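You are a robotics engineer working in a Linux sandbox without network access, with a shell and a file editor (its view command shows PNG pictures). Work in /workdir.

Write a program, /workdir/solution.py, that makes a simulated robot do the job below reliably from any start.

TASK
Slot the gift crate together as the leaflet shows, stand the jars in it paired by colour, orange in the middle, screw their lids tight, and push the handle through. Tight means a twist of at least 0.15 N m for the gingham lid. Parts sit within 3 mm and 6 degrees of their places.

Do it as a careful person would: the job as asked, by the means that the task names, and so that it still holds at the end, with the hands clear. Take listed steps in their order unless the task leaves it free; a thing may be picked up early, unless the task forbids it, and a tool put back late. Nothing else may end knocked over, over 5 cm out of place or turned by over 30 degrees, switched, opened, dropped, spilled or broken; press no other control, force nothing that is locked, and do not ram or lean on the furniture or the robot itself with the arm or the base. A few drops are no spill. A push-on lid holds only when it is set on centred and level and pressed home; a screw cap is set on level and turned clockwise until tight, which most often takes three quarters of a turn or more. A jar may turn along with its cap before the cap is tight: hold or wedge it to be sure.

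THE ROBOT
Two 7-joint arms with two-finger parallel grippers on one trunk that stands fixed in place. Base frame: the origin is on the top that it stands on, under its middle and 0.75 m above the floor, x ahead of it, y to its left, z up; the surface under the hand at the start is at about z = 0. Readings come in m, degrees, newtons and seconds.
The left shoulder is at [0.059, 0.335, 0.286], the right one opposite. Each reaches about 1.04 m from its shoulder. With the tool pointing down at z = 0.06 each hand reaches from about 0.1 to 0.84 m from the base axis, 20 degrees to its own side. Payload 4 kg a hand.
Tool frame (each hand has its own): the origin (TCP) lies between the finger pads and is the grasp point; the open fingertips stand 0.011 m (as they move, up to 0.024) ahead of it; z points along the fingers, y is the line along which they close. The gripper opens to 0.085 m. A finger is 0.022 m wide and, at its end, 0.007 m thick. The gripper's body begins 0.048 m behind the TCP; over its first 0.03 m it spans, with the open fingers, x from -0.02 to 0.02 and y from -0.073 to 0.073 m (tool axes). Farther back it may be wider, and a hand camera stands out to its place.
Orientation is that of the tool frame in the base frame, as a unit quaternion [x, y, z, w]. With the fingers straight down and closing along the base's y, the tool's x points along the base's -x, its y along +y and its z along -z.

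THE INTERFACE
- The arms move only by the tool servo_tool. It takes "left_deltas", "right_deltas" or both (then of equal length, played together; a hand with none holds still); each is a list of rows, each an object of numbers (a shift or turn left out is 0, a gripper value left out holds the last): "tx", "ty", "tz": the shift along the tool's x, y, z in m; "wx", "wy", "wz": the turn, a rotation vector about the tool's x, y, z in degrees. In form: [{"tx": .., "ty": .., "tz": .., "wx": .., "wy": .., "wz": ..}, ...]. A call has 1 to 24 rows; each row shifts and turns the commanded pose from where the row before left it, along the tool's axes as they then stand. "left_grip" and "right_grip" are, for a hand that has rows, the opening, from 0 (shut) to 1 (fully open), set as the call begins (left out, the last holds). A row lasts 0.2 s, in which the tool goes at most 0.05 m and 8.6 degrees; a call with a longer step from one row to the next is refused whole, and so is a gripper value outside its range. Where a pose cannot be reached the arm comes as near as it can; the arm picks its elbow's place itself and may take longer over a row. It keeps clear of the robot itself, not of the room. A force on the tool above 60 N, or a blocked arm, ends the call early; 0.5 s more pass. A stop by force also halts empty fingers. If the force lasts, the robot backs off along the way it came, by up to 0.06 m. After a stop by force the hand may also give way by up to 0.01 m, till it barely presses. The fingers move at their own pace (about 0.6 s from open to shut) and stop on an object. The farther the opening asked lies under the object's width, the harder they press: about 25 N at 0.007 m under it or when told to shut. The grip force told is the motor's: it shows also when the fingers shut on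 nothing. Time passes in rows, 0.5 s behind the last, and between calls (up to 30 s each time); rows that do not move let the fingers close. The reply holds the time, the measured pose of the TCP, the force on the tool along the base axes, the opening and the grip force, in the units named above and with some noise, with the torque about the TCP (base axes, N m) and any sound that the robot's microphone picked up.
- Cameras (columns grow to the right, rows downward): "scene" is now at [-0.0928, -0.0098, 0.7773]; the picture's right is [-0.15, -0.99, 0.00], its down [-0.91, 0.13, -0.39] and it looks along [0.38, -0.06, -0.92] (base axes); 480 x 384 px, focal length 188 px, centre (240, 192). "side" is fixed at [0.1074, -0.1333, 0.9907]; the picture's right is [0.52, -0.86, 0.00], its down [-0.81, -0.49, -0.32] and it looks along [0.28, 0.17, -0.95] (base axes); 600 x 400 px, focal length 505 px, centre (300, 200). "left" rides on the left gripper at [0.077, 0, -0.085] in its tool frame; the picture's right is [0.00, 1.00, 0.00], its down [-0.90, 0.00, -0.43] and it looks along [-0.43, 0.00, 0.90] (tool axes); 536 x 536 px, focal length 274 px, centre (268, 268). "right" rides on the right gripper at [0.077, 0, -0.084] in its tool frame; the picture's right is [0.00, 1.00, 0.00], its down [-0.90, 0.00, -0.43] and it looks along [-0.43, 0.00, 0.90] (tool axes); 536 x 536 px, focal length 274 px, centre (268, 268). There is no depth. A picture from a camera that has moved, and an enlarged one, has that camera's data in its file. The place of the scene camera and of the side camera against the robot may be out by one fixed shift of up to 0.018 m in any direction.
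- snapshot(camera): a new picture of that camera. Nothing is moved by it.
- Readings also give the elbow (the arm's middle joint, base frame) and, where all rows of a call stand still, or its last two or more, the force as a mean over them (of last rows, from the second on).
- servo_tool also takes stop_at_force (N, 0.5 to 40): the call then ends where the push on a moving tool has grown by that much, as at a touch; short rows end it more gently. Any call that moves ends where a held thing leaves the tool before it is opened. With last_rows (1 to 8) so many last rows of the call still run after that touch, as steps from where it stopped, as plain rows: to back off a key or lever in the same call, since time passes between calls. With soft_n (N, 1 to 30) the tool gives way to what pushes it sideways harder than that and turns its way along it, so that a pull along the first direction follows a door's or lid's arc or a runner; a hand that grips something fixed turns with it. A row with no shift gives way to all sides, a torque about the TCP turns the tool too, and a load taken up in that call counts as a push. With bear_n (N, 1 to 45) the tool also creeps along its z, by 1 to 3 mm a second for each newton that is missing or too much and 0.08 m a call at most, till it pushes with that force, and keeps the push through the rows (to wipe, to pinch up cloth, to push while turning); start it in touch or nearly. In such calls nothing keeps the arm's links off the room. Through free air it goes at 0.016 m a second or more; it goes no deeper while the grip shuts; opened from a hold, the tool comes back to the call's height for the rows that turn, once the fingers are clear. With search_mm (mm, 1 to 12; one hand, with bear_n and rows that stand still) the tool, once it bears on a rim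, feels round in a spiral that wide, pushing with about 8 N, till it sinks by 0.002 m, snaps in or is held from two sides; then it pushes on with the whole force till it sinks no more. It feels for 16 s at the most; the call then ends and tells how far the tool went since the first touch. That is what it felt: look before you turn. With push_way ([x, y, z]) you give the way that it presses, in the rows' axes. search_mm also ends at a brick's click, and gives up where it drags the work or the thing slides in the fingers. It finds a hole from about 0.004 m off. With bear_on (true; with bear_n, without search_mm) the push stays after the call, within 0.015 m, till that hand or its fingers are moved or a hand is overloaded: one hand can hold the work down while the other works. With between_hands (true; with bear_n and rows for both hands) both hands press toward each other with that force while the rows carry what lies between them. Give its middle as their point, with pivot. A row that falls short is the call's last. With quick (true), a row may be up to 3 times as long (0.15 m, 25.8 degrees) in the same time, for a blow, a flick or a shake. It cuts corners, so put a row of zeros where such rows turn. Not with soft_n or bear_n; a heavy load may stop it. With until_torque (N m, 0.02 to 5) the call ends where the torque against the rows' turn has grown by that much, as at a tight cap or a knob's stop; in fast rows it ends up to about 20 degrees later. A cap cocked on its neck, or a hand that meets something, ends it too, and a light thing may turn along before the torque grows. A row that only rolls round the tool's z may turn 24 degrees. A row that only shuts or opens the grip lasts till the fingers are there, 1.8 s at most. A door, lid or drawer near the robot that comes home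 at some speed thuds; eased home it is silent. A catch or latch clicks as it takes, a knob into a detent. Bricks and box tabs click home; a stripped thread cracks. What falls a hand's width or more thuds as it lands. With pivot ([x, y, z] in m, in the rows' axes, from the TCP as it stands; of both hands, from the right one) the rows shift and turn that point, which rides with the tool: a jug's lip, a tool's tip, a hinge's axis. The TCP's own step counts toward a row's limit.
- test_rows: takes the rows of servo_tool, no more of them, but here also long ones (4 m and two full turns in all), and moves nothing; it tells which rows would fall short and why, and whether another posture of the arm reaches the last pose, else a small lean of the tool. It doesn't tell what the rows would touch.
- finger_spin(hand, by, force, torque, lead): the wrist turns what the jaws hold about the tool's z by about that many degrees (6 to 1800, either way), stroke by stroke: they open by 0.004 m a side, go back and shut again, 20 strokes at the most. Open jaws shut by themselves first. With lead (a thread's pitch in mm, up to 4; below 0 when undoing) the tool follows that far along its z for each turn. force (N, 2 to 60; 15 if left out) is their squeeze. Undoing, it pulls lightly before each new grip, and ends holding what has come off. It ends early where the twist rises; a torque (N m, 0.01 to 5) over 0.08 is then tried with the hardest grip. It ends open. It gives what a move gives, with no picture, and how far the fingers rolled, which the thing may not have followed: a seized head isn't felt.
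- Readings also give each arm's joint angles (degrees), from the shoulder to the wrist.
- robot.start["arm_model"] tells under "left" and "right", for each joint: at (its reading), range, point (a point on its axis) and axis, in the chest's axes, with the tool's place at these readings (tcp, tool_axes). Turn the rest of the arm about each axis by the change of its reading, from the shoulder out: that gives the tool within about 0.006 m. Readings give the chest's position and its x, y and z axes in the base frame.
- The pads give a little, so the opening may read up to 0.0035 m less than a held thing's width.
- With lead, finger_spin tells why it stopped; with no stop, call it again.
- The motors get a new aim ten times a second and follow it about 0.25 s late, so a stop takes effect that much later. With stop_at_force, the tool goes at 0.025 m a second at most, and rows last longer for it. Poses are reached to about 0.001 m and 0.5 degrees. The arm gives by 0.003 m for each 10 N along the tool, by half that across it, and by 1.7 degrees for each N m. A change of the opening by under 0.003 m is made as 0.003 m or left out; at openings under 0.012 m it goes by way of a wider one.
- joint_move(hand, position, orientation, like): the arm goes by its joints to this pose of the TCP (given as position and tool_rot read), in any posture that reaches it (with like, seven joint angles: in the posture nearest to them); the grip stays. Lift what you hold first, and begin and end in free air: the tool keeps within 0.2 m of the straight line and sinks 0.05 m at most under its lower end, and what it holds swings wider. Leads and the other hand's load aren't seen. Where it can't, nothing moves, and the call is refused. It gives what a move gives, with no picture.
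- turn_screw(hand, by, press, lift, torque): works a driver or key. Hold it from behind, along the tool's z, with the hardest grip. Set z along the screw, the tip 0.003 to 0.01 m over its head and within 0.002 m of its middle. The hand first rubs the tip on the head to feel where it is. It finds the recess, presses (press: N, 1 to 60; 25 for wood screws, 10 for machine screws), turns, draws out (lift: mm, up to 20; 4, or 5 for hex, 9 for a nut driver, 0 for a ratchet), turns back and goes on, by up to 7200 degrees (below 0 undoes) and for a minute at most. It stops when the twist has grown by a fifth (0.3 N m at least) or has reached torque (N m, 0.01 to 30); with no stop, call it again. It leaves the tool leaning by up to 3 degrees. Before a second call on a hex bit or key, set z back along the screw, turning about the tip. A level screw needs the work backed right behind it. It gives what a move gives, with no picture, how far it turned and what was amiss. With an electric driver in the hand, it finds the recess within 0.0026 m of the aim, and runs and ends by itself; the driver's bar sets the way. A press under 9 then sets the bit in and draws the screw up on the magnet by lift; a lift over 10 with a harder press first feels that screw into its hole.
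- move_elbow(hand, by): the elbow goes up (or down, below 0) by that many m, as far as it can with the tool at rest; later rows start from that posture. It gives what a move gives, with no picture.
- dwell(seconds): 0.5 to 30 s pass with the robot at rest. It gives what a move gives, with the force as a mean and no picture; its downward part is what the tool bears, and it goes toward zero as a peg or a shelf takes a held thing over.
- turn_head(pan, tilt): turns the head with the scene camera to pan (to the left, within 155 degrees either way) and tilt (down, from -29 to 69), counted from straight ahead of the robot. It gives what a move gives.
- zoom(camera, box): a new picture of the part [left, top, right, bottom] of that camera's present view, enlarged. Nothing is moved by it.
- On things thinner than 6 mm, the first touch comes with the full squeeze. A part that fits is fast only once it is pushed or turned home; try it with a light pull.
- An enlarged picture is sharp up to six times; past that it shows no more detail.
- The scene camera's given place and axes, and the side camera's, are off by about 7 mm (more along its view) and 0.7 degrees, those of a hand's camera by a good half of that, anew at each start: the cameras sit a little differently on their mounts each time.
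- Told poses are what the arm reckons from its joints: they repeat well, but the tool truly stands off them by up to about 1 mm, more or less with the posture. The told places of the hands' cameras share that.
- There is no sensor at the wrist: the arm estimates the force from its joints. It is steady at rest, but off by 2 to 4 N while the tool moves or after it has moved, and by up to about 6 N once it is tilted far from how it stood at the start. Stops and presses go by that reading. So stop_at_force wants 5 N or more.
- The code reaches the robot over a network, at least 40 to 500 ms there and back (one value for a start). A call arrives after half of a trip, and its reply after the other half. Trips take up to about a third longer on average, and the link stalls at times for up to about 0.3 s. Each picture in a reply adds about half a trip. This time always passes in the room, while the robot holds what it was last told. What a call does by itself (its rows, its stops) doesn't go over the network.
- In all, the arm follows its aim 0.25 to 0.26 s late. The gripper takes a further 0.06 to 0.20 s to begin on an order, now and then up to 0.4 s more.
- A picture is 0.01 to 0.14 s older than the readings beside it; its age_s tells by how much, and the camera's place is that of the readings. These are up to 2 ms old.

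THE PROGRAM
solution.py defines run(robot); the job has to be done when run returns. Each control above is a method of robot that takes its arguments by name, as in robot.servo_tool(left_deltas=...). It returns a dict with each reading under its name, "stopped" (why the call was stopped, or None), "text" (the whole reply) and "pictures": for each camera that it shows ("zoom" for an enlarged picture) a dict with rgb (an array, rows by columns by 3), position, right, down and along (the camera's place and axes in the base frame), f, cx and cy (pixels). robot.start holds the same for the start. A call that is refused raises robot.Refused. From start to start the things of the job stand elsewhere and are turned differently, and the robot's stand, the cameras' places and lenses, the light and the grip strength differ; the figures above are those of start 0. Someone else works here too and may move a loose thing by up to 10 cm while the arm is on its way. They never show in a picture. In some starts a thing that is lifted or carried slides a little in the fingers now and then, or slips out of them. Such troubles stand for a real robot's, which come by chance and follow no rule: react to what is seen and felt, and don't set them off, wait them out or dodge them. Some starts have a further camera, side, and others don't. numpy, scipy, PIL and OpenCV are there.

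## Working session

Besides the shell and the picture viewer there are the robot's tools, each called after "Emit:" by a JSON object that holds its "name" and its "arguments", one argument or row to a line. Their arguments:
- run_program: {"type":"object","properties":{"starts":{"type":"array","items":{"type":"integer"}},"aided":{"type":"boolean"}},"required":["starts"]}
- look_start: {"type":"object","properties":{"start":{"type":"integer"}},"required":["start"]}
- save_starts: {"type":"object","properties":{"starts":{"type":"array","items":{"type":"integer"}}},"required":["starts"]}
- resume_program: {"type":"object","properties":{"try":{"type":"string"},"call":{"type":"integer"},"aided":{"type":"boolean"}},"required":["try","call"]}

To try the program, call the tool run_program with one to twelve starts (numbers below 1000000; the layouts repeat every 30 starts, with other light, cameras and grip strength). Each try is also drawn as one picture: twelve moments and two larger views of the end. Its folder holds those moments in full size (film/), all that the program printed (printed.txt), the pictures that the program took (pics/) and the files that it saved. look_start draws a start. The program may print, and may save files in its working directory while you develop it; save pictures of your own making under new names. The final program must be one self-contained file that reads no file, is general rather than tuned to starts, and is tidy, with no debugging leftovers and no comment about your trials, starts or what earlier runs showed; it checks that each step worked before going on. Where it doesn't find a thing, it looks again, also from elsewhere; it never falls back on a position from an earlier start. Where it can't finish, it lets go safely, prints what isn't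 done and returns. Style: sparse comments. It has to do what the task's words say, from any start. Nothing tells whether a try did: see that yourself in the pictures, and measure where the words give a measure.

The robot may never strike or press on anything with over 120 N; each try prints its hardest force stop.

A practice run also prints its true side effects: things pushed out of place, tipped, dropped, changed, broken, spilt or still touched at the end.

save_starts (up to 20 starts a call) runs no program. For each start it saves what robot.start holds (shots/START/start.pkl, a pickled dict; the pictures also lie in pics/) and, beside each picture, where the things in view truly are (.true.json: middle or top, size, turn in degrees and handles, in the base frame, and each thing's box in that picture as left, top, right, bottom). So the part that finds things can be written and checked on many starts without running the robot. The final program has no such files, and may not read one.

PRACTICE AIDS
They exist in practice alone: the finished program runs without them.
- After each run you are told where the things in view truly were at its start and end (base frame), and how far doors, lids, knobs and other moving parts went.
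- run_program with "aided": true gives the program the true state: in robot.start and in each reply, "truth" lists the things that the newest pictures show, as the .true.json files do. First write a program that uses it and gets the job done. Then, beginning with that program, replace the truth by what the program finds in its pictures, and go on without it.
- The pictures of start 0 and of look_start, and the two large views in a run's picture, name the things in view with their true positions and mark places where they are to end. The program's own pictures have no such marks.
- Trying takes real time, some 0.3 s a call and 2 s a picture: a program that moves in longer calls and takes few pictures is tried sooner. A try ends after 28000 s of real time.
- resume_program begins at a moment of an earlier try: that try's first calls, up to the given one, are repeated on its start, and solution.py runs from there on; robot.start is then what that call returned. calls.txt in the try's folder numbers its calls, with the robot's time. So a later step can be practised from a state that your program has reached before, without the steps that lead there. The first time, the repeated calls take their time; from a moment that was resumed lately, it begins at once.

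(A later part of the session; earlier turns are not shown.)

```bash
cd /workdir && wc -l src/*.py && cat src/f_job.py
```

```text
   437 src/a_geom.py
   199 src/b_fit.py
    51 src/base0.py
   592 src/c_find.py
   185 src/d_arm.py
    81 src/dev_motion.py
   231 src/e_plan.py
   988 src/f_job.py
    18 src/run_hand.py
    26 src/run_survey.py
   133 src/z_debug.py
  2941 total


# ---------------------------------------------------------------- the job

class Step:
    """A part's seat in the crate's frame and the way there: offsets x, y, z in mm and a yaw. The first is for looking."""

    def __init__(self, name, model, place, yaw=0, via=(), jam=None, under=None):
        self.name, self.model, self.via, self.jam, self.under = name, model, np.array(via, float), jam, under
        self.seat = pose(np.multiply(place, MM), rot('z', yaw))
        self.thing, self.done = None, False
        # For a lid: degrees turned clockwise in all, and back again since it got tight.
        self.turned, self.eased = 0.0, None


def leaflet_steps():
    cells = [(x, y, jam) for y, jam in ((56, 'cherry'), (0, 'apricot'), (-56, 'grape')) for x in (28, -28)]
    jars = [Step(jam + ' jar', JAR, (x, y, 47), 0, [(0, -y / 5, 64, 0), (0, 0, 58, 0)], jam) for x, y, jam in cells]
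    return [*(Step('end', END, (0, y, 73), 0, [(0, 0, 28, 0)]) for y in (-84, 84)),
            *(Step('side', SIDE, (x, 0, 40), 90, [(0, 0, 50, 0)]) for x in (-56, 56)),
            Step('long divider', LONG, (0, 0, 36), 90, [(0, 0, 52, 35), (0, 0, 42, 22), (0, 0, 6, 20), (0, 0, 6, 0)]),
            *(Step('short divider', SHORT, (0, y, 36), 0, [(0, 0, 50, 0)]) for y in (-28, 28)),
            *jars,
            *(Step(jam + ' lid', LID, (x, y, 73.5), 0, [(0, -y / 5, 35, 0), (0, 0, 14, 0)], under=jar)
              for (x, y, jam), jar in zip(cells, jars)),
            Step('handle', HANDLE, (0, 0, 121))]


class Lowering:
    """A hand that brings the held part over its seat, looks, and sets it in."""

    def __init__(self, job, arm, step, seat):
        self.job, self.room, self.arm, self.part, self.step, self.seat = job, job.room, arm, arm.held, step, seat

    def stance(self, x, y, z, yaw=0):
        goal = self.room.frame @ shifted(self.seat, np.array([x, y, z]) * MM, rot('z', yaw))
        return self.arm.stance_for(goal @ inverse(self.arm.in_hand))

    def above(self, rise, turn=0):
        return self.stance(*self.step.via[0] + [0, 0, rise, turn])

    def look(self, rise, turn=0, doubt=False):
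        self.job.travel(self.arm, self.above(rise, turn))
        view = self.arm.look()
        doubt |= not self.job.check_grip(self.arm, view)
        self.job.find_crate(view)
        if doubt and self.part.model is not LID:
            self.job.sight(self.arm, view)
        return view

    def press(self, *path):
        """Go along a path till the part bears. Returns how many mm too high it stops."""
        self.arm.feel(*path, force=5.5 if self.part.model is LID else 8)
        trace('lowered', (self.part.place[2] - (self.room.frame @ self.seat)[2, 3]) / MM); compare('lowered', self.part)  # dbg
        return (self.part.place[2] - (self.room.frame @ self.seat)[2, 3]) / MM

    def descend(self, x, y):
        path = [self.stance(*offset + [x, y, 0, 0]) for offset in self.step.via]
        self.arm.move(path[0], path[0], step=0.01)
        return path, self.press(*path[1:], self.stance(x, y, -2.5))

    def give_up(self, path):
        self.arm.move(*[stance for stance in path[::-1] if stance[2] > self.arm.stance[2]] or [path[0]], step=0.01)

    def set_part(self):
        """Where the part catches, look again and try beside."""
        for attempt, (x, y) in enumerate(((0, 0), (0, 0), (1.5, 0), (-1.5, 0), (0, 1.5), (0, -1.5))):
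            self.look(30, doubt=attempt > 0 or self.part.model is not JAR)
            self.look(0)
            path, high = self.descend(x, y)
            if high < (9 if self.part.model is JAR else 4):
                return
            self.give_up(path)
        raise Trouble(f'the {self.part.model.name} catches')

    def find_neck(self):
        """Measure the jar from several sides: from one, the foot of its neck can pass for the top."""
        turns = [turn for turn in (-65, 65, -125, 125) if self.job.is_free(self.arm, self.above(55, turn), 0.012)]
        views = [self.look(55, turn) for turn in (*turns[:2], 0)]
        self.look(0)
        jar = self.step.under.thing
        self.room.locate_jar(jar, views)
        compare('jar', jar)  # dbg
        self.seat[:2, 3] = jar.seat[:2, 3]

    def set_lid(self):
        """Feel for the neck from just above its rim. A lid that rests on the rim tips in the fingers, away from the neck."""
        arm, aim, lowest = self.arm, np.zeros(3), 4.5
        round_about = iter([*ring(1.6, 0, 6)[[1, 4, 2, 5, 0, 3]], *ring(3.1, 0, 8)])
        self.find_neck()
        path, high = self.descend(0, 0)
        for _ in range(14):
            seen = self.job.check_grip(arm, arm.look(free=False))
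            lean = self.room.frame[:3, :3].T @ self.part.T[:3, 2] * [1, 1, 0]
            tilt = angle_between(self.part.T[:3, 2], UP)
            if tilt < 3.5 and high < 1.5 and (seen or high < 0.9):
                return
            if tilt < 3.5 and high < lowest - 0.3:
                lowest, high = high, self.press(arm.stance - np.r_[UP * (high + 2.5) * MM, 0, 0, 0])
                continue
            aim, lowest = next(round_about) if tilt < 3.5 else aim - 1.6 * unit(lean), 4.5
            if high > 7.5 or tilt > 16 or self.job.clearance(arm, self.stance(*aim), but=[self.part, self.step.under.thing]) < 0.3 * MM:
                break
            arm.move(arm.stance + np.r_[UP * (9 - high) * MM, 0, 0, 0], *[self.stance(*aim + 9 * UP)] * 2, step=0.004)
            high = self.press(self.stance(*aim - 2.5 * UP))
        self.give_up(path)
        raise Trouble('the lid catches')


class Strokes:
    """A hand that turns a lid on its jar, stroke by stroke between two yaws, and follows the lid by its checks."""

    def __init__(self, room, arm, step, low, high):
        self.room, self.arm, self.step, self.lid, self.low, self.high = room, arm, step, step.thing, low, high

    def above(self, yaw, rise):
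        return np.r_[self.lid.place + UP * (tip_reach(LID_WIDTH) + rise), yaw, 0, 0]

    def rise(self, angle):
        """How the lid moves along the thread when it turns anticlockwise by an angle."""
        turned = self.step.turned
        return UP * LEAD / 360 * (min(turned, THREAD) - min(turned - angle, THREAD)) * (self.step.eased is None)

    def follow(self, expected):
        """See how far the lid has turned."""
        view, near = self.arm.look(free=False), self.room.nearby(LID, self.lid.T, [self.lid])
        angle = weave(view, self.lid.T @ pose(R=rot('z', expected)), near)
        if angle is None or not -3.5 * MM < self.arm.opening - LID_WIDTH < 2 * MM:
            raise Trouble('the lid is not between the fingers')
        went = expected + angle
        self.lid.seat = shifted(self.lid.seat, self.rise(went), rot('z', went))
        self.lid.T, self.step.turned = self.room.frame @ self.lid.seat, self.step.turned - went
        if self.step.eased is not None:
            self.step.eased += went
        return went

    def take_hold(self, yaw):
        self.arm.move(self.above(yaw, 0.045), self.above(yaw, 0.02), step=0.02, opening=LID_WIDTH + 0.009)
        if self.arm.feel(self.above(yaw, 0)) and self.arm.tool[2, 3] > self.above(yaw, 1 * MM)[2]:
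            raise Trouble('the fingers do not get round the lid')
        self.arm.shut()

    def leave(self):
        self.arm.let_go(LID_RELEASE)
        self.arm.move(*[self.arm.backed(0.045)] * 3, step=0.02)

    def stroke(self, by):
        """Turn anticlockwise by so many degrees at most. Returns how far the fingers and the lid went."""
        arm = self.arm
        first, last = (self.low, self.high) if by > 0 else (self.high, self.low)
        if abs(last - arm.stance[3]) < min(abs(by), 6):
            arm.let_go(LID_RELEASE)
            arm.move(*[np.r_[arm.stance[:3], first, 0, 0]] * 2)
            arm.shut()
        by = np.sign(by) * min(abs(by), abs(last - arm.stance[3]))
        arm.move(*[arm.stance + np.r_[self.rise(by), by, 0, 0]] * 3, turn=5)
        went = self.follow(by / 2)
        trace('stroke', by, went, self.step.turned, arm.opening, 'twist', arm.twist); compare('stroke', self.lid)  # dbg
        return by, went

    def turn(self, by):
        for _ in range(12):
            by -= self.stroke(by)[1]
            if abs(by) < 2:
                return

    def twist(self):
        """The twist on the lid, measured as what the reading loses when the fingers open."""
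        holding = self.arm.twist
        self.arm.let_go(LID_RELEASE)
        twist = holding - self.arm.twist
        trace('twist', twist)  # dbg
        self.arm.shut()
        return twist

    def screw(self):
        """Turn clockwise, near the end in short turns, till the twist is well over what counts as tight."""
        step, lag, twists = self.step, 0.0, [0.0]
        for _ in range(45):
            rolled, went = self.stroke(-7 if lag else -max(THREAD + 19 - step.turned, 7))
            lag = lag + went - rolled if went - rolled > 2.5 else 0.0
            if lag > 4 or step.turned > THREAD + 22:
                twists.append(self.twist())
            if np.mean(twists[-2:]) > TIGHT + 0.06 or lag > 24:
                break
        else:
            raise Trouble('the lid does not get tight')
        if step.turned < THREAD - 30:
            self.turn(step.turned + 30)
            self.arm.move(self.arm.backed(5 * MM), step=0.005)
            self.arm.feel(self.arm.backed(-7 * MM), force=5.5)
            step.turned, self.lid.seat[2, 3] = 0.0, step.seat[2, 3]
            raise Trouble('the lid was cocked on its neck')
        if max(twists) < TIGHT + 0.02:
            raise Trouble('the fingers slip before the lid is tight')
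        step.eased = 0.0


class Threading:
    """A hand that holds the handle by one end and feeds it through both holes, while the other hand sights its tip."""

    def __init__(self, job, arm, seat):
        self.job, self.room, self.arm, self.handle, self.seat = job, job.room, arm, arm.held, seat
        self.tip = np.array([0, 0, -np.sign(arm.grasp.G[2, 3]) * HANDLE.height / 2])
        self.way = unit(seat[:3, :3] @ self.tip)
        self.near, self.far = sorted((step.thing for step in job.steps if step.model is END), key=lambda end: end.seat[:3, 3] @ self.way)

    def stance(self, short, rise=0.0):
        return self.arm.stance_for(self.room.frame @ shifted(self.seat, UP * rise - self.way * short) @ inverse(self.arm.in_hand))

    def depth(self, end):
        """How far the tip is past the face by which it enters an end."""
        return (apply(self.handle.T, self.tip) - end.place) @ self.room.frame[:3, :3] @ self.way + END.thickness / 2

    def ahead(self, distance):
        return self.arm.stance + np.r_[unit(self.handle.T[:3, :3] @ self.tip) * distance, 0, 0, 0]

    def hole_in(self, view, end):
        T, score = best_fit(END, end.T, [view], (3, 3, 3, 2, 0.5, 0.5), self.room.others(end), end.T[:3, :3], 0.7)
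        trace('end', score, (apply(T, END.hole) - apply(end.T, END.hole)) * 1000)  # dbg
        if score < 0.45:
            raise Trouble('the crate\'s end is not to be seen')
        return apply(T, END.hole)

    def watch(self, end, turn=0):
        """Bring the free hand over an end, on the side of it that is nearer or, with a turn, on the other."""
        free = self.arm.other
        yaws = sorted(heading(self.room.frame[:3, 0]) + np.array([0, 180]), key=lambda yaw: abs(wrap(yaw - free.stance[3] - turn)))
        return self.job.view_of(free, apply(end.T, END.hole), yaws, 0.19, -5, -8)

    def sight(self, end):
        """Note how the handle lies against this end's hole, as seen from both sides."""
        views = []
        for turn in (0, 180):
            view = self.watch(end, turn)
            view.move(pose(apply(end.T, END.hole) - self.hole_in(view, end)))
            views.append(view)
        before = self.handle.T
        T, score = best_fit(HANDLE, before, views, (2, 2, 3, 1.6, 1.6, 0), self.room.others(self.handle), before[:3, :3], 0.7)
        trace('tip', score, (apply(T, self.tip) - apply(before, self.tip)) * 1000); compare('handle', Thing(HANDLE, T))  # dbg
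        if score < 0.4:
            raise Trouble('the handle is not to be seen')
        self.handle.T, self.arm.in_hand = T, inverse(self.arm.tool) @ T

    def aim_at(self, end):
        """Set the tip before the hole; for the far one by swinging the handle about the near one."""
        for _ in range(4):
            self.sight(end)
            tip, pivot, hole = apply(self.handle.T, self.tip), apply(self.near.T, END.hole), apply(end.T, END.hole)
            if end is self.near:
                goal, miss = self.stance(0.18), np.cross(hole - tip, self.room.frame[:3, 1])
            else:
                turn = np.cross(unit(tip - pivot), unit(hole - pivot))
                goal = self.arm.stance_for(pose(pivot, spin(turn)) @ pose(-pivot) @ frame_of(self.ahead(-3.5 * MM - self.depth(end))))
                miss = turn * 0.16
            self.arm.move(goal, goal, goal, step=0.005)
            trace('miss', miss * 1000, self.depth(end))  # dbg
            if np.linalg.norm(miss) < 1 * MM:
                return

    def enter(self, end):
        """Push the tip through an end. If it catches, the force rises or the end gives way."""
        for _ in range(4):
            self.aim_at(end)
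            before = self.hole_in(self.arm.other.look(), end)
            caught = self.arm.feel(self.ahead(12 * MM - self.depth(end)), force=6)
            view = self.arm.other.look()
            self.job.find_crate(view)
            pushed = np.linalg.norm(self.hole_in(view, end) - before)
            trace('entered', caught, pushed, self.depth(end)); compare('entered', self.handle)  # dbg
            if pushed < 3 * MM and (not caught or self.depth(end) > 9 * MM):
                return
            self.arm.move(self.ahead(-8 * MM - self.depth(end)), step=0.005)
        raise Trouble('the handle catches')

    def pass_holes(self):
        self.job.find_crate(self.watch(self.near))
        if self.depth(self.near) < 9 * MM:
            self.enter(self.near)
        if self.depth(self.far) < 9 * MM:
            self.watch(self.far)
            if self.arm.feel(self.ahead(-8 * MM - self.depth(self.far)), force=10):
                raise Trouble('the handle sticks')
            self.enter(self.far)
        self.job.park(self.arm.other)

    def draw_out(self):
        """Take the handle out again. If it has left the fingers, it stays in the near hole."""
        free = self.arm.other
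        free.attempt(free.backed(0.06))
        if self.arm.holds():
            self.arm.attempt(self.ahead(-max(self.depth(self.near) + 0.02, 0)), step=0.01)
        if not self.arm.holds() and self.room.threaded(self.handle):
            self.arm.let_go(self.arm.grasp.entry)
< truncated lines 308-709 >
...    giver.in_hand, thing.T = inverse(giver.tool) @ seen.T, seen.T
                second = min((grasp for grasp in grasps(thing.model) if grasp.entry == second.entry and grasp.cost == second.cost),
                             key=lambda grasp: np.dot(apart(thing.T @ grasp.G, T @ self.offers[-1].G), (1000, 1)))
        taker.move(taker.backed(0.055, taker.stance_for(thing.T @ second.G)))
        self.grip(taker, thing, second)
        self.offers.pop()
        giver.let_go(giver.grasp.release)
        giver.move(giver.backed(0.08), step=0.015)
        self.park(giver)
        return taker

    def put_down(self, arm):
        """Set what the hand holds on a bare part of the mat: a jar or lid upright, else on its lowest face, else as it is."""
        thing = arm.held
        if thing is None:
            return
        self.park(arm.other)
        middle = self.room.frame[:3, 3] + [0.06, 0.22 * arm.side, MAT]
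        views = [self.view_of(arm, middle, arm.side * (yaw + np.array([0, 30, -30])), 0.32) for yaw in (60, 150)]
        self.check_grip(arm, views[-1])
        k = np.argmax(np.abs(thing.T[2, :3]))
        tops = [thing.T[:3, 2]] * (thing.model in (JAR, LID)) + [thing.T[:3, k] * np.sign(thing.T[2, k]), -arm.tool[:3, 2]]
        for lift, top in product((0, 6 * MM), tops):
            goals = [shifted(T, UP * lift) for T in self.room.resting_places(thing, top, views, middle)]
            goal = Planner(self.room, thing, goals, steepest=60).placing(arm, inverse(arm.in_hand), arm.grasp.entry)[1]
            if goal is not None:
                break
        else:
            raise Trouble(f'no room to set the {thing.model.name} down')
        stance = arm.stance_for(goal @ inverse(arm.in_hand))
        self.travel(arm, stance + np.r_[UP * 0.03, 0, 0, 0])
        arm.feel(stance - np.r_[UP * 0.002, 0, 0, 0], force=5.5)
        arm.let_go(arm.grasp.entry)
        arm.move(self.hover(arm, arm.stance, arm.opening), step=0.02)

    # Putting in

    def carry_out(self, step):
        self.failures, self.offers = [], []
        for attempt in range(13):
            try:
                if attempt:
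                    self.regroup(step, attempt)
                if step.thing is None:
                    arm = next((arm for arm in self.arms if arm.held), None) or self.fetch(step, attempt)
                    (self.thread_handle if step.model is HANDLE else self.fit_part)(arm, step)
                if step.model is LID:
                    self.tighten(step)
                elif step.model is HANDLE:
                    self.centre_handle(step)
                step.done = True
                return
            except (Trouble, self.robot.Refused) as trouble:
                print(f'{step.name}: {trouble}')
                trace('TROUBLE', trouble)  # dbg
                self.rise()
        raise Trouble(f'the {step.name} would not go in')

    def rise(self):
        """After a mishap: draw both hands up, and forget a thing that has left the fingers."""
        for arm in self.arms:
            if arm.held and not arm.holds():
                self.lost = arm.held.place
                self.room.things.remove(arm.held)
                arm.held = None
            if arm.stance[2] < 0.25:
                if not arm.held:
                    arm.attempt(arm.stance, arm.stance, opening=max(arm.asked, arm.opening + 6 * MM * (arm.asked == 0)))
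                arm.attempt(arm.backed(0.05), step=0.015)
                arm.attempt(np.r_[arm.stance[:2], max(arm.stance[2], 0.25), arm.stance[3:]], step=0.025)

    def regroup(self, step, attempt):
        """Have a free hand find the crate again from high up. Now and then start afresh, and see what lies in the way."""
        for arm in self.arms:
            if arm.held and attempt % 3 == 2:
                self.put_down(arm)
                self.lost = (self.room.frame @ step.seat)[:3, 3]
        arm = min(self.arms, key=lambda arm: (arm.held is not None, arm.parked()))
        self.park(arm.other)
        self.find_crate(self.view_of(arm, self.room.frame[:3, 3], arm.side * (np.array([40, 90, 0]) + 30 * attempt), 0.36, high=5))
        if arm.other.held:
            self.park(arm)

    def fit_part(self, arm, step):
        """Put the held thing in its seat, let go and check it."""
        thing = arm.held
        planner = Planner(self.room, thing, self.goals(step))
        if planner.goal(arm) is None:
            arm = self.hand_over(arm, planner)
        goal = planner.goal(arm)
        if goal is None:
            raise Trouble(f'no room for the hand at the {step.name}\'s seat')
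        lowering = Lowering(self, arm, step, inverse(self.room.frame) @ goal)
        if step.model is LID:
            lowering.set_lid()
        else:
            lowering.set_part()
        arm.let_go(arm.grasp.release)
        arm.move(self.hover(arm, arm.stance, arm.opening), step=0.02)
        if not self.sits_in(arm, thing, lowering.seat):
            raise Trouble(f'the {step.name} is not in its place')
        self.adopt(step, thing)

    def adopt(self, step, thing):
        """Note that a thing is now part of the crate."""
        step.thing = thing
        if step.model is LID:
            step.turned = -wrap(heading(step.under.thing.seat[:3, 0]), 90)
        self.room.seat(thing, thing.T if step.model in (JAR, LID) else self.room.frame @ step.seat, step.seat[2, 3])

    def sits_in(self, arm, thing, seat):
        """Measure a part that was let go: a plate from two sides, and any part from more if that leaves doubt."""
        arm.move(arm.stance)
        views = [arm.look()]
        for turn in (70, 110, None):
            self.find_crate(views[-1])
            if len(views) > 1 or not isinstance(thing.model, Plate):
                seen = self.room.measure_seated(thing, views, seat)
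                compare('placed %.2f' % seen.score, seen)  # dbg
                if seen.score > 0.5 and close_to(seen.T, self.room.frame @ seat, *{JAR: (4 * MM, 12), LID: (5 * MM, 12)}.get(thing.model, (3 * MM, 6))):
                    thing.T = seen.T
                    return True
            if turn:
                views.append(self.view_of(arm, thing.place, arm.stance[3] + np.array([turn, -turn, 180 - turn, turn - 180]), pitch=8))
        thing.T = self.room.measure(thing.model, thing.T, views, [thing], 0.72).T
        return False

    # Lids

    def stroke_range(self, arm, lid, jar):
        """The widest yaws between which the open hand can sweep round a lid with the lid in view."""
        place, top = lid.place + UP * (tip_reach(LID_WIDTH) - 1 * MM), lid.place + ring(4 * MM, LID.height / 2, 4)
        around = self.room.nearby(LID, lid.T, [lid, jar], 0.1)

        def fits(yaw):
            tool = pose(place, facing(yaw))
            return (arm.reaches(np.r_[place, yaw, 0, 0], 0) and not hidden(top, apply(tool, arm.camera[:3, 3]), around).any()
                    and all(gap(hand(LID_RELEASE), tool, model, T, 1 * MM) > 0.3 * MM for model, T in around))

        yaws = heading(place - arm.shoulder) + arm.side * 160 + np.arange(-150, 151, 3)
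        spans = np.flatnonzero(np.diff(np.r_[0, [fits(yaw) for yaw in yaws], 0])).reshape(-1, 2)
        trace('spans', arm.name, [(yaws[a].round(), yaws[b - 1].round()) for a, b in spans])  # dbg
        if not len(spans):
            return 0.0, 0.0
        first, last = max(spans, key=lambda span: min(span[1] - span[0], 23) - abs(span.mean() - 50) / 100)
        middle, half = (yaws[first] + yaws[last - 1]) / 2, min((yaws[last - 1] - yaws[first]) / 2 - 2, 31)
        return middle - half, middle + half

    def view_lid(self, arm, step):
        """Look at a lid on its jar, and note where both stand."""
        lid, jar, view = step.thing, step.under.thing, arm.look()
        self.find_crate(view)
        seen = self.room.measure_seated(lid, [view], step.seat)
        compare('lid on %.2f' % seen.score, seen)  # dbg
        if seen.score > 0.5 and np.linalg.norm((seen.place - (self.room.frame @ step.seat)[:3, 3])[:2]) < 4 * MM:
            step.turned -= wrap(heading(seen.T[:3, 0]) - heading(lid.T[:3, 0]))
            self.room.seat(lid, seen.T, lid.seat[2, 3])
        self.room.seat(jar, pose(lid.place, jar.T[:3, :3]), jar.seat[2, 3])
        return view

    def jar_skew(self, step, view):
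        """How far a closed jar stands askew in its cell, by the thread, by the turn since it wedged, and by sight."""
        jar, reckoned = step.under.thing, [THREAD - 0.5 - step.turned, step.eased - WEDGED]
        square = pose(jar.place, self.room.frame[:3, :3])
        skew = np.median([*reckoned, self.room.jar_turn(jar, square, view, np.mean(reckoned))])
        trace('jar skew %.1f' % skew, reckoned, self.room.jar_turn(jar, square, view, np.mean(reckoned)))  # dbg
        self.room.seat(jar, square @ pose(R=rot('z', skew)), jar.seat[2, 3])
        compare('skewed', jar)  # dbg
        return skew

    def tighten(self, step):
        """Screw a lid tight, which wedges its jar in the cell, and then turn the jar square again."""
        ranges = {arm: self.stroke_range(arm, step.thing, step.under.thing) for arm in self.arms}
        arm = max(self.arms, key=lambda arm: np.ptp(ranges[arm]) + 12 * (not arm.parked()))
        if np.ptp(ranges[arm]) < 18:
            step.thing.seat[:2, 3] = step.seat[:2, 3]
            raise Trouble('no room to turn the lid')
        self.park(arm.other)
        strokes = Strokes(self.room, arm, step, *ranges[arm])
        self.travel(arm, strokes.above(strokes.high, 0.045), LID_WIDTH + 0.009)
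        for _ in range(5):
            view = self.view_lid(arm, step)
            if step.eased is None:
                strokes.take_hold(strokes.high)
                strokes.screw()
                skew = np.clip(THREAD - 1 - step.turned, -WEDGED - 5, -WEDGED + 5)
            else:
                skew = self.jar_skew(step, view)
                if abs(skew) < 3.5:
                    return
                strokes.take_hold(strokes.high if skew > 0 else strokes.low)
            strokes.turn(-skew)
            strokes.leave()
        raise Trouble('the jar does not stand square')

    # Handle

    def thread_handle(self, arm, step):
        goals, begun = self.goals(step), self.room.threaded(arm.held)
        goal = min(goals, key=lambda T: np.dot(apart(T, arm.held.T), (100, 1))) if begun else Planner(self.room, arm.held, goals).goal(arm)
        if goal is None:
            self.put_down(arm)
            raise Trouble('the handle was set down for a new grip')
        threading = Threading(self, arm, inverse(self.room.frame) @ goal)
        if not begun:
            self.travel(arm, threading.stance(0.2, 0.05))
            self.check_grip(arm, arm.look())
            self.travel(arm, threading.stance(0.188))
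        try:
            threading.pass_holes()
        except Trouble:
            threading.draw_out()
            raise
        step.thing, arm.held.seat = arm.held, threading.seat
        arm.let_go(arm.grasp.entry)
        arm.move(self.hover(arm, arm.stance, arm.opening), step=0.02)

    def centre_handle(self, step):
        """Slide the handle, by the end that stands out, till it stands out alike at both ends."""
        handle = step.thing
        arm = next((arm for arm in self.arms if not arm.parked()), self.arms[1])
        self.park(arm.other)
        for _ in range(5):
            yaw = heading(self.room.frame[:3, 0])
            view = self.view_of(arm, (self.room.frame @ step.seat)[:3, 3], [yaw, yaw + 180], 0.2, -10, 5)
            self.find_crate(view)
            ends = self.room.nearby(HANDLE, handle.T, [handle])
            T, score = best_fit(HANDLE, handle.T, [view], (1, 1, 4, 0.5, 0.5, 0), ends, handle.T[:3, :3], 0.85)
            compare('handle in %.2f' % score, Thing(HANDLE, T))  # dbg
            offset = handle.seat[1, 3] = apply(inverse(self.room.frame), T[:3, 3])[1]
            if score < 0.5 or abs(offset) > 17 * MM:
                step.thing = handle.seat = None
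                raise Trouble('the handle is not seen in both holes')
            if abs(offset) < 1.2 * MM:
                return
            side = np.sign(offset) if abs(offset) > 4 * MM else arm.side
            if side != arm.side:
                self.park(arm)
                arm = arm.other
                self.find_crate(self.view_of(arm, handle.place, [yaw, yaw + 180], 0.2, -10, 5))
            start, goal = (arm.stance_for(self.room.frame @ step.seat @ pose([0, side * 0.1025 + y, tip_reach(0.012) - 0.009], facing(90 * side)))
                           for y in (side * max(side * offset, 0), side * max(-side * offset, 0)))
            self.travel(arm, arm.backed(0.05, start), 0.026)
            if not arm.feel(start):
                arm.shut()
                arm.feel(goal, force=10)
                handle.seat[1, 3] = 0
            arm.let_go(0.026)
            arm.move(arm.backed(0.05), step=0.02)
        raise Trouble('the handle does not stay in the middle')

    # The end

    def inspect(self):
        """Look the crate over; a step whose part is not seen in its place counts as not done. Jars hide under their lids."""
        doubts = [step for step in self.steps if step.model is not JAR]
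        for turn in (0, 45):
            views = self.look_about(self.room.frame[:3, 3], turn, slanted=turn > 0) if doubts else []
            if views and self.room.track_crate(views[:3]):
                for step in list(doubts):
                    seen = (self.room.measure_seated(step.thing, best_views(views, step.thing.place[None], 4), step.seat) if step.model is LID
                            else self.room.measure(step.model, step.thing.T, views, [step.thing]))
                    compare('final %.2f' % seen.score, seen)  # dbg
                    miss = seen.place - (self.room.frame @ step.seat)[:3, 3]
                    if seen.score > 0.45 and np.linalg.norm(miss[:2]) < 4.5 * MM and -6 * MM < miss[2] < 3 * MM:
                        doubts.remove(step)
        for step in doubts:
            step.done = False

    def lay_down(self, arm):
        """Lower what the hand still holds till it rests on something, and let go."""
        if arm.held and arm.feel(np.r_[arm.stance[:2], 0, arm.stance[3:]], force=5.5):
            arm.let_go(arm.grasp.entry)
            arm.move(arm.backed(0.08), step=0.02)

    def withdraw(self):
        """Put down what is held and take both hands away."""
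        for arm in self.arms:
            for act in (self.put_down, self.lay_down, self.park):
                with suppress(Trouble, self.robot.Refused):
                    act(arm)


def run(robot):
    job = Job(robot)
    try:
        job.work()
    except (Trouble, robot.Refused) as trouble:
        print('Stopped:', trouble)
    job.withdraw()
    left = [step.name for step in job.steps if not step.done]
    print('Not done: ' + ', '.join(left) if left else 'The crate is packed.')
    finish(job)  # dbg
```

```bash
cd /workdir && cut -c1-220 runs/050_start79/log.txt | head -80
```

```text
16 33 calibrated left 0.9254 [0.3399 0.0005 0.0145] [ 0.0001 -0.0016 -0.0012]
39 79 calibrated right 0.763 [0.3416 0.0001 0.015 ] [-0.0019  0.0008 -0.0006]
49 99 stock ((end None [0.348 0.22  0.072] 0.88) (side None [0.514 0.27  0.028] 0.9) (side None [0.462 0.27  0.028] 0.84) (handle None [ 0.517 -0.     0.024] 0.88) (long divider None [0.407 0.27  0.024] 0.89) (short divi
49 99 === step 0 end real 278
49 99 plan direct end 1.57 left [ 0.3477  0.2201  0.1337 89.9819  0.      0.    ] 0.022
53 137 seen end [347.7 220.   72. ] y89.92 tilt 0.0
53 137 plan direct end 1.57 left [ 0.3477  0.22    0.1337 89.9198 -0.     -0.    ] 0.022
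56 141 seen end [347.8 220.1  72. ] y90.00 tilt 0.0
56 141 plan direct end 1.57 left [ 0.3478  0.2201  0.1337 90.0012  0.     -0.    ] 0.022
60 148 grip end 0.008 0.008
64 154 held before end [341.3 -84.2 130.5] y-0.09 tilt 0.1
64 154 held 0.82 end [341.5 -84.3 130.5] y-0.07 tilt 0.3
64 154 crate 0.9569 [340.1   0.3  -0.6] y0.12
65 154 side vantage [   0.3414   -0.2225    0.2302 -270.       45.        0.    ]
68 162 crate 0.8523 [341.9  -0.8  -0.2] y-0.08
68 162 sighted 0.85 end [341.9 -84.3 130.4] y-0.04 tilt 0.3
72 173 held before end [340.5 -83.9 100.6] y-0.03 tilt 0.3
72 173 held 0.81 end [340.2 -83.8 100.4] y0.03 tilt 0.3
72 173 crate 0.9681 [340.2   0.4  -0.6] y0.04
75 173 DROPPING end [327.4 -68.2 104.4] y1.72 tilt 19
75 179   .. the held thing left the tool (forced)  
75 179 TROUBLE the left arm was stopped: the held thing left the tool (forced)
80 187 crate 0.6673 [340.    0.6  -0.3] y0.02
95 221 found end ((None [ 0.322 -0.126  0.025] 0.82 91) (None [ 0.322 -0.125  0.039] 0.43 75) (None [0.254 0.42  0.005] 0.38 87) (None [ 0.321 -0.115  0.056] 0.33 48))
95 221 stock ((side None [0.514 0.27  0.028] 0.9) (side None [0.462 0.27  0.028] 0.87) (handle None [ 0.517 -0.     0.024] 0.88) (long divider None [0.408 0.27  0.024] 0.83) (short divider None [ 0.462 -0.056  0.024] 0.8
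109 280 found end ((None [0.325 0.207 0.072] 0.47 0))
109 280 stock ((side None [0.514 0.27  0.028] 0.9) (side None [0.462 0.27  0.028] 0.87) (handle None [ 0.517 -0.     0.024] 0.88) (long divider None [0.408 0.27  0.024] 0.83) (short divider None [ 0.462 -0.056  0.024] 0.
124 347 found end ((None [ 0.34  -0.149  0.012] 0.78 94))
124 347 stock ((side None [0.514 0.27  0.028] 0.9) (side None [0.462 0.27  0.028] 0.87) (handle None [ 0.517 -0.     0.024] 0.88) (long divider None [0.408 0.27  0.024] 0.83) (short divider None [ 0.462 -0.056  0.024] 0.
124 347 plan handed end 8.736 right [   0.2519   -0.1007    0.0488 -173.8881   -1.3232   20.1232] 0.048
128 385 seen end [ 322.3 -126.2   25.6] y-173.93 tilt 90.4
128 385 plan handed end 8.515 right [   0.2517   -0.1007    0.049  -173.8679   -1.7546   19.9683] 0.048
131 390 seen end [ 322.3 -126.4   25.4] y-173.98 tilt 90.8
131 390 plan handed end 8.721 right [   0.2517   -0.101     0.0487 -173.8307   -1.2624   19.7266] 0.048
135 397 grip end 0.0381 0.038
141 409 meeting [ 0.4556 -0.0331  0.2058 -0.1678 45.0003  0.3182] [  0.3842   0.034    0.2745  20.     -45.0774   0.499 ] [-33.4  69.2 -93.  109.1  54.1  43.1 111.2]
143 413 offered 0.83 end [383.7  -8.4 229.9] y14.08 tilt 45.0
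143 413 moved by (0.001642 0.377) [ 22.3  31.  -38.9  66.5  18.9  88.4 127.6]
145 416 offered 0.84 end [383.6  -8.5 230.4] y14.22 tilt 44.6
145 416 moved by (0.0005881 0.3562) [-37.5  14.7 -52.2 112.2 -40.2  55.4 169.9]
148 423 grip end 0.008 0.008
154 438 held before end [338.8 -84.  131.1] y179.88 tilt 0.2
154 438 held 0.87 end [339.5 -84.  131.7] y179.88 tilt 0.2
154 438 crate 0.9533 [339.8   0.5  -0.6] y0.05
155 438 side vantage [   0.3389   -0.2223    0.2308 -270.       45.        0.    ]
158 447 crate 0.7519 [341.2  -1.   -1.2] y0.20
158 447 sighted 0.83 end [338.7 -84.1 131.3] y-179.96 tilt 0.1
162 458 held before end [339.7 -84.1 100.9] y180.00 tilt 0.1
162 458 held 0.87 end [340.4 -84.1 101.3] y179.99 tilt 0.3
162 458 crate 0.9674 [339.9   0.5  -0.4] y0.05
164 462 lowered 0.142
164 462 lowered end [339.7 -83.6  73.1] y-179.95 tilt 0.0
168 466 crate 0.9537 [339.7   0.7  -0.6] y0.09
169 470   .. out of reach  (right hand out of reach, approached as far as the arm can: row 5 (row 5: joint 6 at its end (1 is at the shoulder); short by 0.007 m and 0.0 degrees))
171 473 crate 0.9689 [339.9   0.2  -0.5] y0.09
171 473 placed 0.84 end [340.  -83.6  73. ] y179.98 tilt 0.0
171 473 === step 1 end real 906
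171 473 TROUBLE the end is out of the fingers' reach
177 485 crate 0.959 [339.9   0.7  -0. ] y-0.06
177 485 TROUBLE the end is out of the fingers' reach
179 488 crate 0.955 [339.8   0.5  -0.3] y-0.01
179 488 TROUBLE the end is out of the fingers' reach
181 490 crate 0.8926 [339.4   0.6  -0.2] y0.04
181 490 TROUBLE the end is out of the fingers' reach
183 493 crate 0.8508 [338.7   0.4   0.1] y0.05
183 493 TROUBLE the end is out of the fingers' reach
185 496 crate 0.8273 [339.8   0.3   0.2] y-0.00
185 496 TROUBLE the end is out of the fingers' reach
187 499 crate 0.9353 [339.4   0.3   0.1] y0.09
187 499 TROUBLE the end is out of the fingers' reach
189 501 crate 0.9592 [340.   -0.3  -0.3] y-0.00
189 501 TROUBLE the end is out of the fingers' reach
192 511 crate 0.8686 [340.    0.3  -0.2] y0.09
192 511 TROUBLE the end is out of the fingers' reach
194 514 crate 0.8841 [340.4   0.4  -0.6] y-0.06
194 514 TROUBLE the end is out of the fingers' reach
196 516 crate 0.8504 [339.9   0.7  -0.5] y0.08
196 516 TROUBLE the end is out of the fingers' reach
198 519 crate 0.8305 [340.4   0.8  -0.9] y-0.01
198 519 TROUBLE the end is out of the fingers' reach
```

```bash
cd /workdir && sed -n 305,520p src/f_job.py
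```

```text
    def work(self):
        if not restore(self):  # dbg
            self.get_bearings()  # dedent
        for step in self.steps:
            if step.done: continue  # dbg
            checkpoint(self, step)  # dbg
            self.carry_out(step)
        checkpoint(self, None)  # dbg
        self.inspect()

    # Moving about

    def clearance(self, arm, stance, opening=None, but=()):
        tool = frame_of(stance)
        moving = [(hand(arm.opening if opening is None else opening), tool)]
        moving += [(arm.held.model, tool @ arm.in_hand)] if arm.held and arm.held not in but else []
        around = self.room.others(arm.held, *but) + [(thing.model, thing.T) for thing in self.room.fixtures]
        around.append((hand(arm.other.opening), arm.other.tool))
        return min(gap(*one, *other, 0.02) for one in moving for other in around)

    def travel(self, arm, goal, opening=None):
        """Go to a stance, by way of the parking place if the arm has to be unwound."""
        self.make_way(arm, goal)
        why = None if arm.wound_up(goal) else arm.attempt(*self.route(arm, goal, opening), opening=opening)
        if arm.wound_up(arm.park if why == 'out of reach' else goal):
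            arm.attempt(*self.route(arm, arm.park, opening), opening=opening)
            arm.unwind()
            why = arm.attempt(*self.route(arm, goal, opening))
        if why == 'out of reach':
            arm.raise_elbow()
            why = arm.attempt(*self.route(arm, goal, opening))
        arm.check(why)

    def make_way(self, arm, goal):
        """Lift the other hand from its parking place if this arm's wrist is to cross over to that side."""
        if arm.side * (arm.shoulder + arm.wrist(goal))[1] < -0.15 and arm.other.parked() and arm.other.stance[2] < 0.4:
            arm.other.attempt(arm.other.aloft, arm.other.aloft)

    def route(self, arm, goal, opening):
        """The way to a stance, as high up as it takes to pass everything."""
        start, widest = arm.stance, max(arm.opening, opening or 0)

        def through(stances):
            stances = arm.line(stances, 0.04, 8.4)[1:-1]
            return arm.line([*(arm.eased(stance) if min(np.abs(stance - end)[:3].max() for end in (start, goal)) > 0.02 else stance
                               for stance in stances), goal], 0.04, 8.4)[1:]

        path = through(arm.arc(start, goal))
        if self.room:
            need = max(0.9 * min(self.clearance(arm, stance, widest) for stance in (start, goal)), 6 * MM)
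            for height in np.arange(min(max(start[2], goal[2]), 0.41), 0.42, 0.025):
                if all(self.clearance(arm, stance, widest) > need for stance in path):
                    break
                up, over = (np.r_[stance[:2], height, stance[3:]] for stance in (start, goal))
                path = through([up, up, *arm.arc(up, over), over, goal])
        return [*path, goal]

    def park(self, arm):
        if not arm.parked():
            self.travel(arm, arm.park)

    def hover(self, arm, goal, opening, way=None):
        """The nearest free stance from which the hand can go straight to the goal, as a rule along its fingers."""
        stances = [arm.backed(distance, goal) if way is None else moved(goal, way * distance) for distance in np.arange(0.06, 0.2, 0.015)]
        return next((stance for stance in stances if self.clearance(arm, stance, opening) > 0.012), stances[-1])

    def lift(self, arm):
        """Raise what was just gripped: back along the fingers, unless that would drag it into something."""
        def room(way):
            return sum(min(self.clearance(arm, moved(start, way * distance)), distance / 10) for distance in (0.008, 0.016, 0.028, 0.042, 0.06))

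        start, way = arm.stance, -facing(*arm.stance[3:])[:, 2]
        if room(way) < 5 * MM:
            way = max([way, UP, *unit(ring(0.5, 1, 8)), *unit(ring(1.3, 1, 8))], key=lambda way: room(way) + way[2] * MM)
            trace('lift', way, room(way), room(-facing(*arm.stance[3:])[:, 2]))  # dbg
        arm.move(moved(start, way * 0.03), step=0.01)
        arm.move(self.hover(arm, start, arm.grasp.width, way))

    def is_free(self, arm, stance, margin):
        return arm.reaches(stance) and not arm.cramped(stance) and (not self.room or self.clearance(arm, stance) > margin)

    def vantage(self, arm, target, yaws, distance=0.2, pitch=0, high=15):
        for lean, extra in ((0, 0), (0, 0.04), (20, 0), (0, 0.08), (-15, 0.04), (20, 0.08), (0, 0.14), (35, 0.08)):
            for yaw in yaws:
                stance = arm.aim(target, distance + extra, yaw, pitch + lean, high)
                if self.is_free(arm, stance, 0.018):
                    return stance
        return None

    def view_of(self, arm, target, yaws, distance=0.2, pitch=0, high=15):
        stance = self.vantage(arm, target, yaws, distance, pitch, high)
        if stance is None:
            raise Trouble('no place to look from')
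        self.travel(arm, stance)
        return arm.look()

    # Looking round

    def get_bearings(self):
        for arm in self.arms:
            self.travel(arm, arm.park, 0.085)
        views, base = [], self.spot_base()
        for arm in self.arms:
            self.park(arm.other)
            own = []
            for turn in (0, 35):
                for yaw, pitch, beside in ((10, 0, -0.09), (10, 0, 0.09), (90, 0, 0), (170, 15, 0.09), (170, -15, -0.09), (250, 0, 0)):
                    yaw = arm.side * (yaw - turn)
                    own.append(self.view_of(arm, base[:3, 3] + rot('z', yaw)[:, 1] * beside * arm.side, [yaw], 0.28, pitch))
                found, score = calibrate(own, base)
                trace('calibrated', arm.name, score, found[:3, 3], arm.mount.error[:3, 3])  # dbg
                if score > 0.7:
                    break
                base = self.spot_base(arm)
            else:
                raise Trouble(f'the {arm.name} camera could not be calibrated')
            base = found
            views += own + self.scan(arm, base[:3, 3], 0)
        self.room = Room(views, base)
        self.take_stock(views)

    def spot_base(self, arm=None):
        arm = arm or self.arms[0]
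        for x, y, yaw in ((0.32, 0, 90), (0.32, 0, 180), (0.42, 0.1, 10), (0.3, -0.1, 140)):
            view = self.view_of(arm, np.array([x, y, MAT]), [arm.side * yaw], 0.34)
            base, score = find_base(view, (x, y), (0.25, 0.25))
            if score > 0.65:
                return base
        raise Trouble('the crate\'s base is not to be seen')

    def scan(self, arm, middle, turn):
        """Pictures of this arm's half of the table."""
        sights = ((0.19, 0.08, 200, 0), (0.16, 0.25, 180, 10), (-0.04, 0.27, 180, -5), (0.08, 0.27, 90, 10), (0.02, 0.3, 20, -10))
        views = []
        for x, y, yaw, pitch in sights:
            stance = arm.eased(arm.aim(np.array([middle[0] + x, middle[1] + y * arm.side, MAT]), 0.34, (yaw + turn) * arm.side, pitch))
            if arm.reaches(stance):
                self.travel(arm, stance, 0.085)
                views.append(arm.look())
        return views

    def lacking(self, model):
        return sum(step.model is model for step in self.steps) - sum(thing.model is model for thing in self.room.things)

    def take_stock(self, views, tumbled=()):
        """Add the things that the room lacks, also any that lie askew near the given places. Returns doubtful finds."""
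        kinds, doubts = [END, SIDE, HANDLE, LONG, SHORT, JAR, LID], []
        for thorough, (rank, model) in product((False, True), enumerate(kinds)):
            missing = self.lacking(model)
            if missing and not (thorough and model in (END, JAR, LID)):
                # A part of a long plate can pass for a shorter one.
                shorter = [thing for thing in self.room.things if thing.seat is None and thing.model in kinds[rank + 1:5]]
                found = self.room.search(model, views, missing, but=shorter, thorough=thorough)
                for place in () if thorough else tumbled:
                    found = distinct(found + self.room.rummage(model, views, place), [], 0.3, missing + 2)
                trace('found', model.name, [(t.jam, t.place.round(3), round(t.score, 2), round(angle_between(t.T[:3, 2], UP))) for t in found]) if len(tumbled) else 0  # dbg
                sure = [thing for thing in found[:missing] if thing.score > SURE]
                doubts = [thing for thing in doubts if thing.model is not model] + found[len(sure):]
                self.room.things = [thing for thing in self.room.things if thing not in shorter or not any(map(thing.overlaps, sure))] + sure
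        trace('stock', [(t.model.name, t.jam, t.place.round(3), round(t.score, 2)) for t in self.room.things if t.seat is None])  # dbg
        return doubts

    def look_about(self, place, turn, distance=0.28, slanted=False):
        """Pictures of a place from several sides."""
        arm = self.arms[int(place[1] < 0)]
        self.park(arm.other)
        target = np.r_[place[:2], MAT]
        sights = [(arm.side * (yaw + turn), 0) for yaw in (30, 120, 210)]
        sights += [(heading(target - arm.shoulder) + arm.side * (yaw + turn / 3), -20) for yaw in (290, 205, 115, 30)] * slanted
        stances = [self.vantage(arm, target, [yaw], distance, pitch) for yaw, pitch in sights]
        views = []
        for stance in (stance for stance in stances if stance is not None):
            self.travel(arm, stance, 0.085)
            views.append(arm.look())
        return views

    def recount(self, place, turn, distance=0.28):
        """Look all round a place where something fell or went missing; what lay there may have been knocked aside."""
        views = self.look_about(place, turn, distance, slanted=True)
        if len(views) < 2:
            return []
        for thing in list(self.room.things):
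            if thing.seat is None and np.linalg.norm((thing.place - place)[:2]) < 0.15:
                self.room.track(thing, views)
        known = list(self.room.things)
        doubts = self.take_stock(views, [place])
        for thing in self.room.things:
            thing.tries -= thing not in known
        return doubts

    def find(self, step):
        """The loose things that suit a step. One that is missing is looked for where it was lost, then all over the table."""
        def suited():
            return [thing for thing in self.room.things if thing.model is step.model and thing.jam == step.jam and thing.seat is None]

        def follow_up(doubts):
            for doubt in [doubt for doubt in doubts if doubt.model is step.model][:2]:
                if self.lacking(step.model):
                    self.recount(doubt.place, turn + 25, 0.23)

        turn, place, self.lost = (0, 45, -45, 20)[self.searches % 4], self.lost, None
        if place is not None:
            self.searches += 1
            follow_up(self.recount(place, turn))
        if not suited() or place is not None and self.lacking(step.model):
            self.searches += 1
            views = self.look_about(self.room.frame[:3, 3], turn)
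            for arm in self.arms:
                self.park(arm.other)
                views += self.scan(arm, self.room.frame[:3, 3], turn)
            follow_up(self.take_stock(views, box((-0.13, 0.13), (-0.29, 0, 0.29), (0,)) + np.r_[self.room.centre, 0]))
        if not suited():
            raise Trouble(f'no {step.name} is to be found')
        return suited()
```

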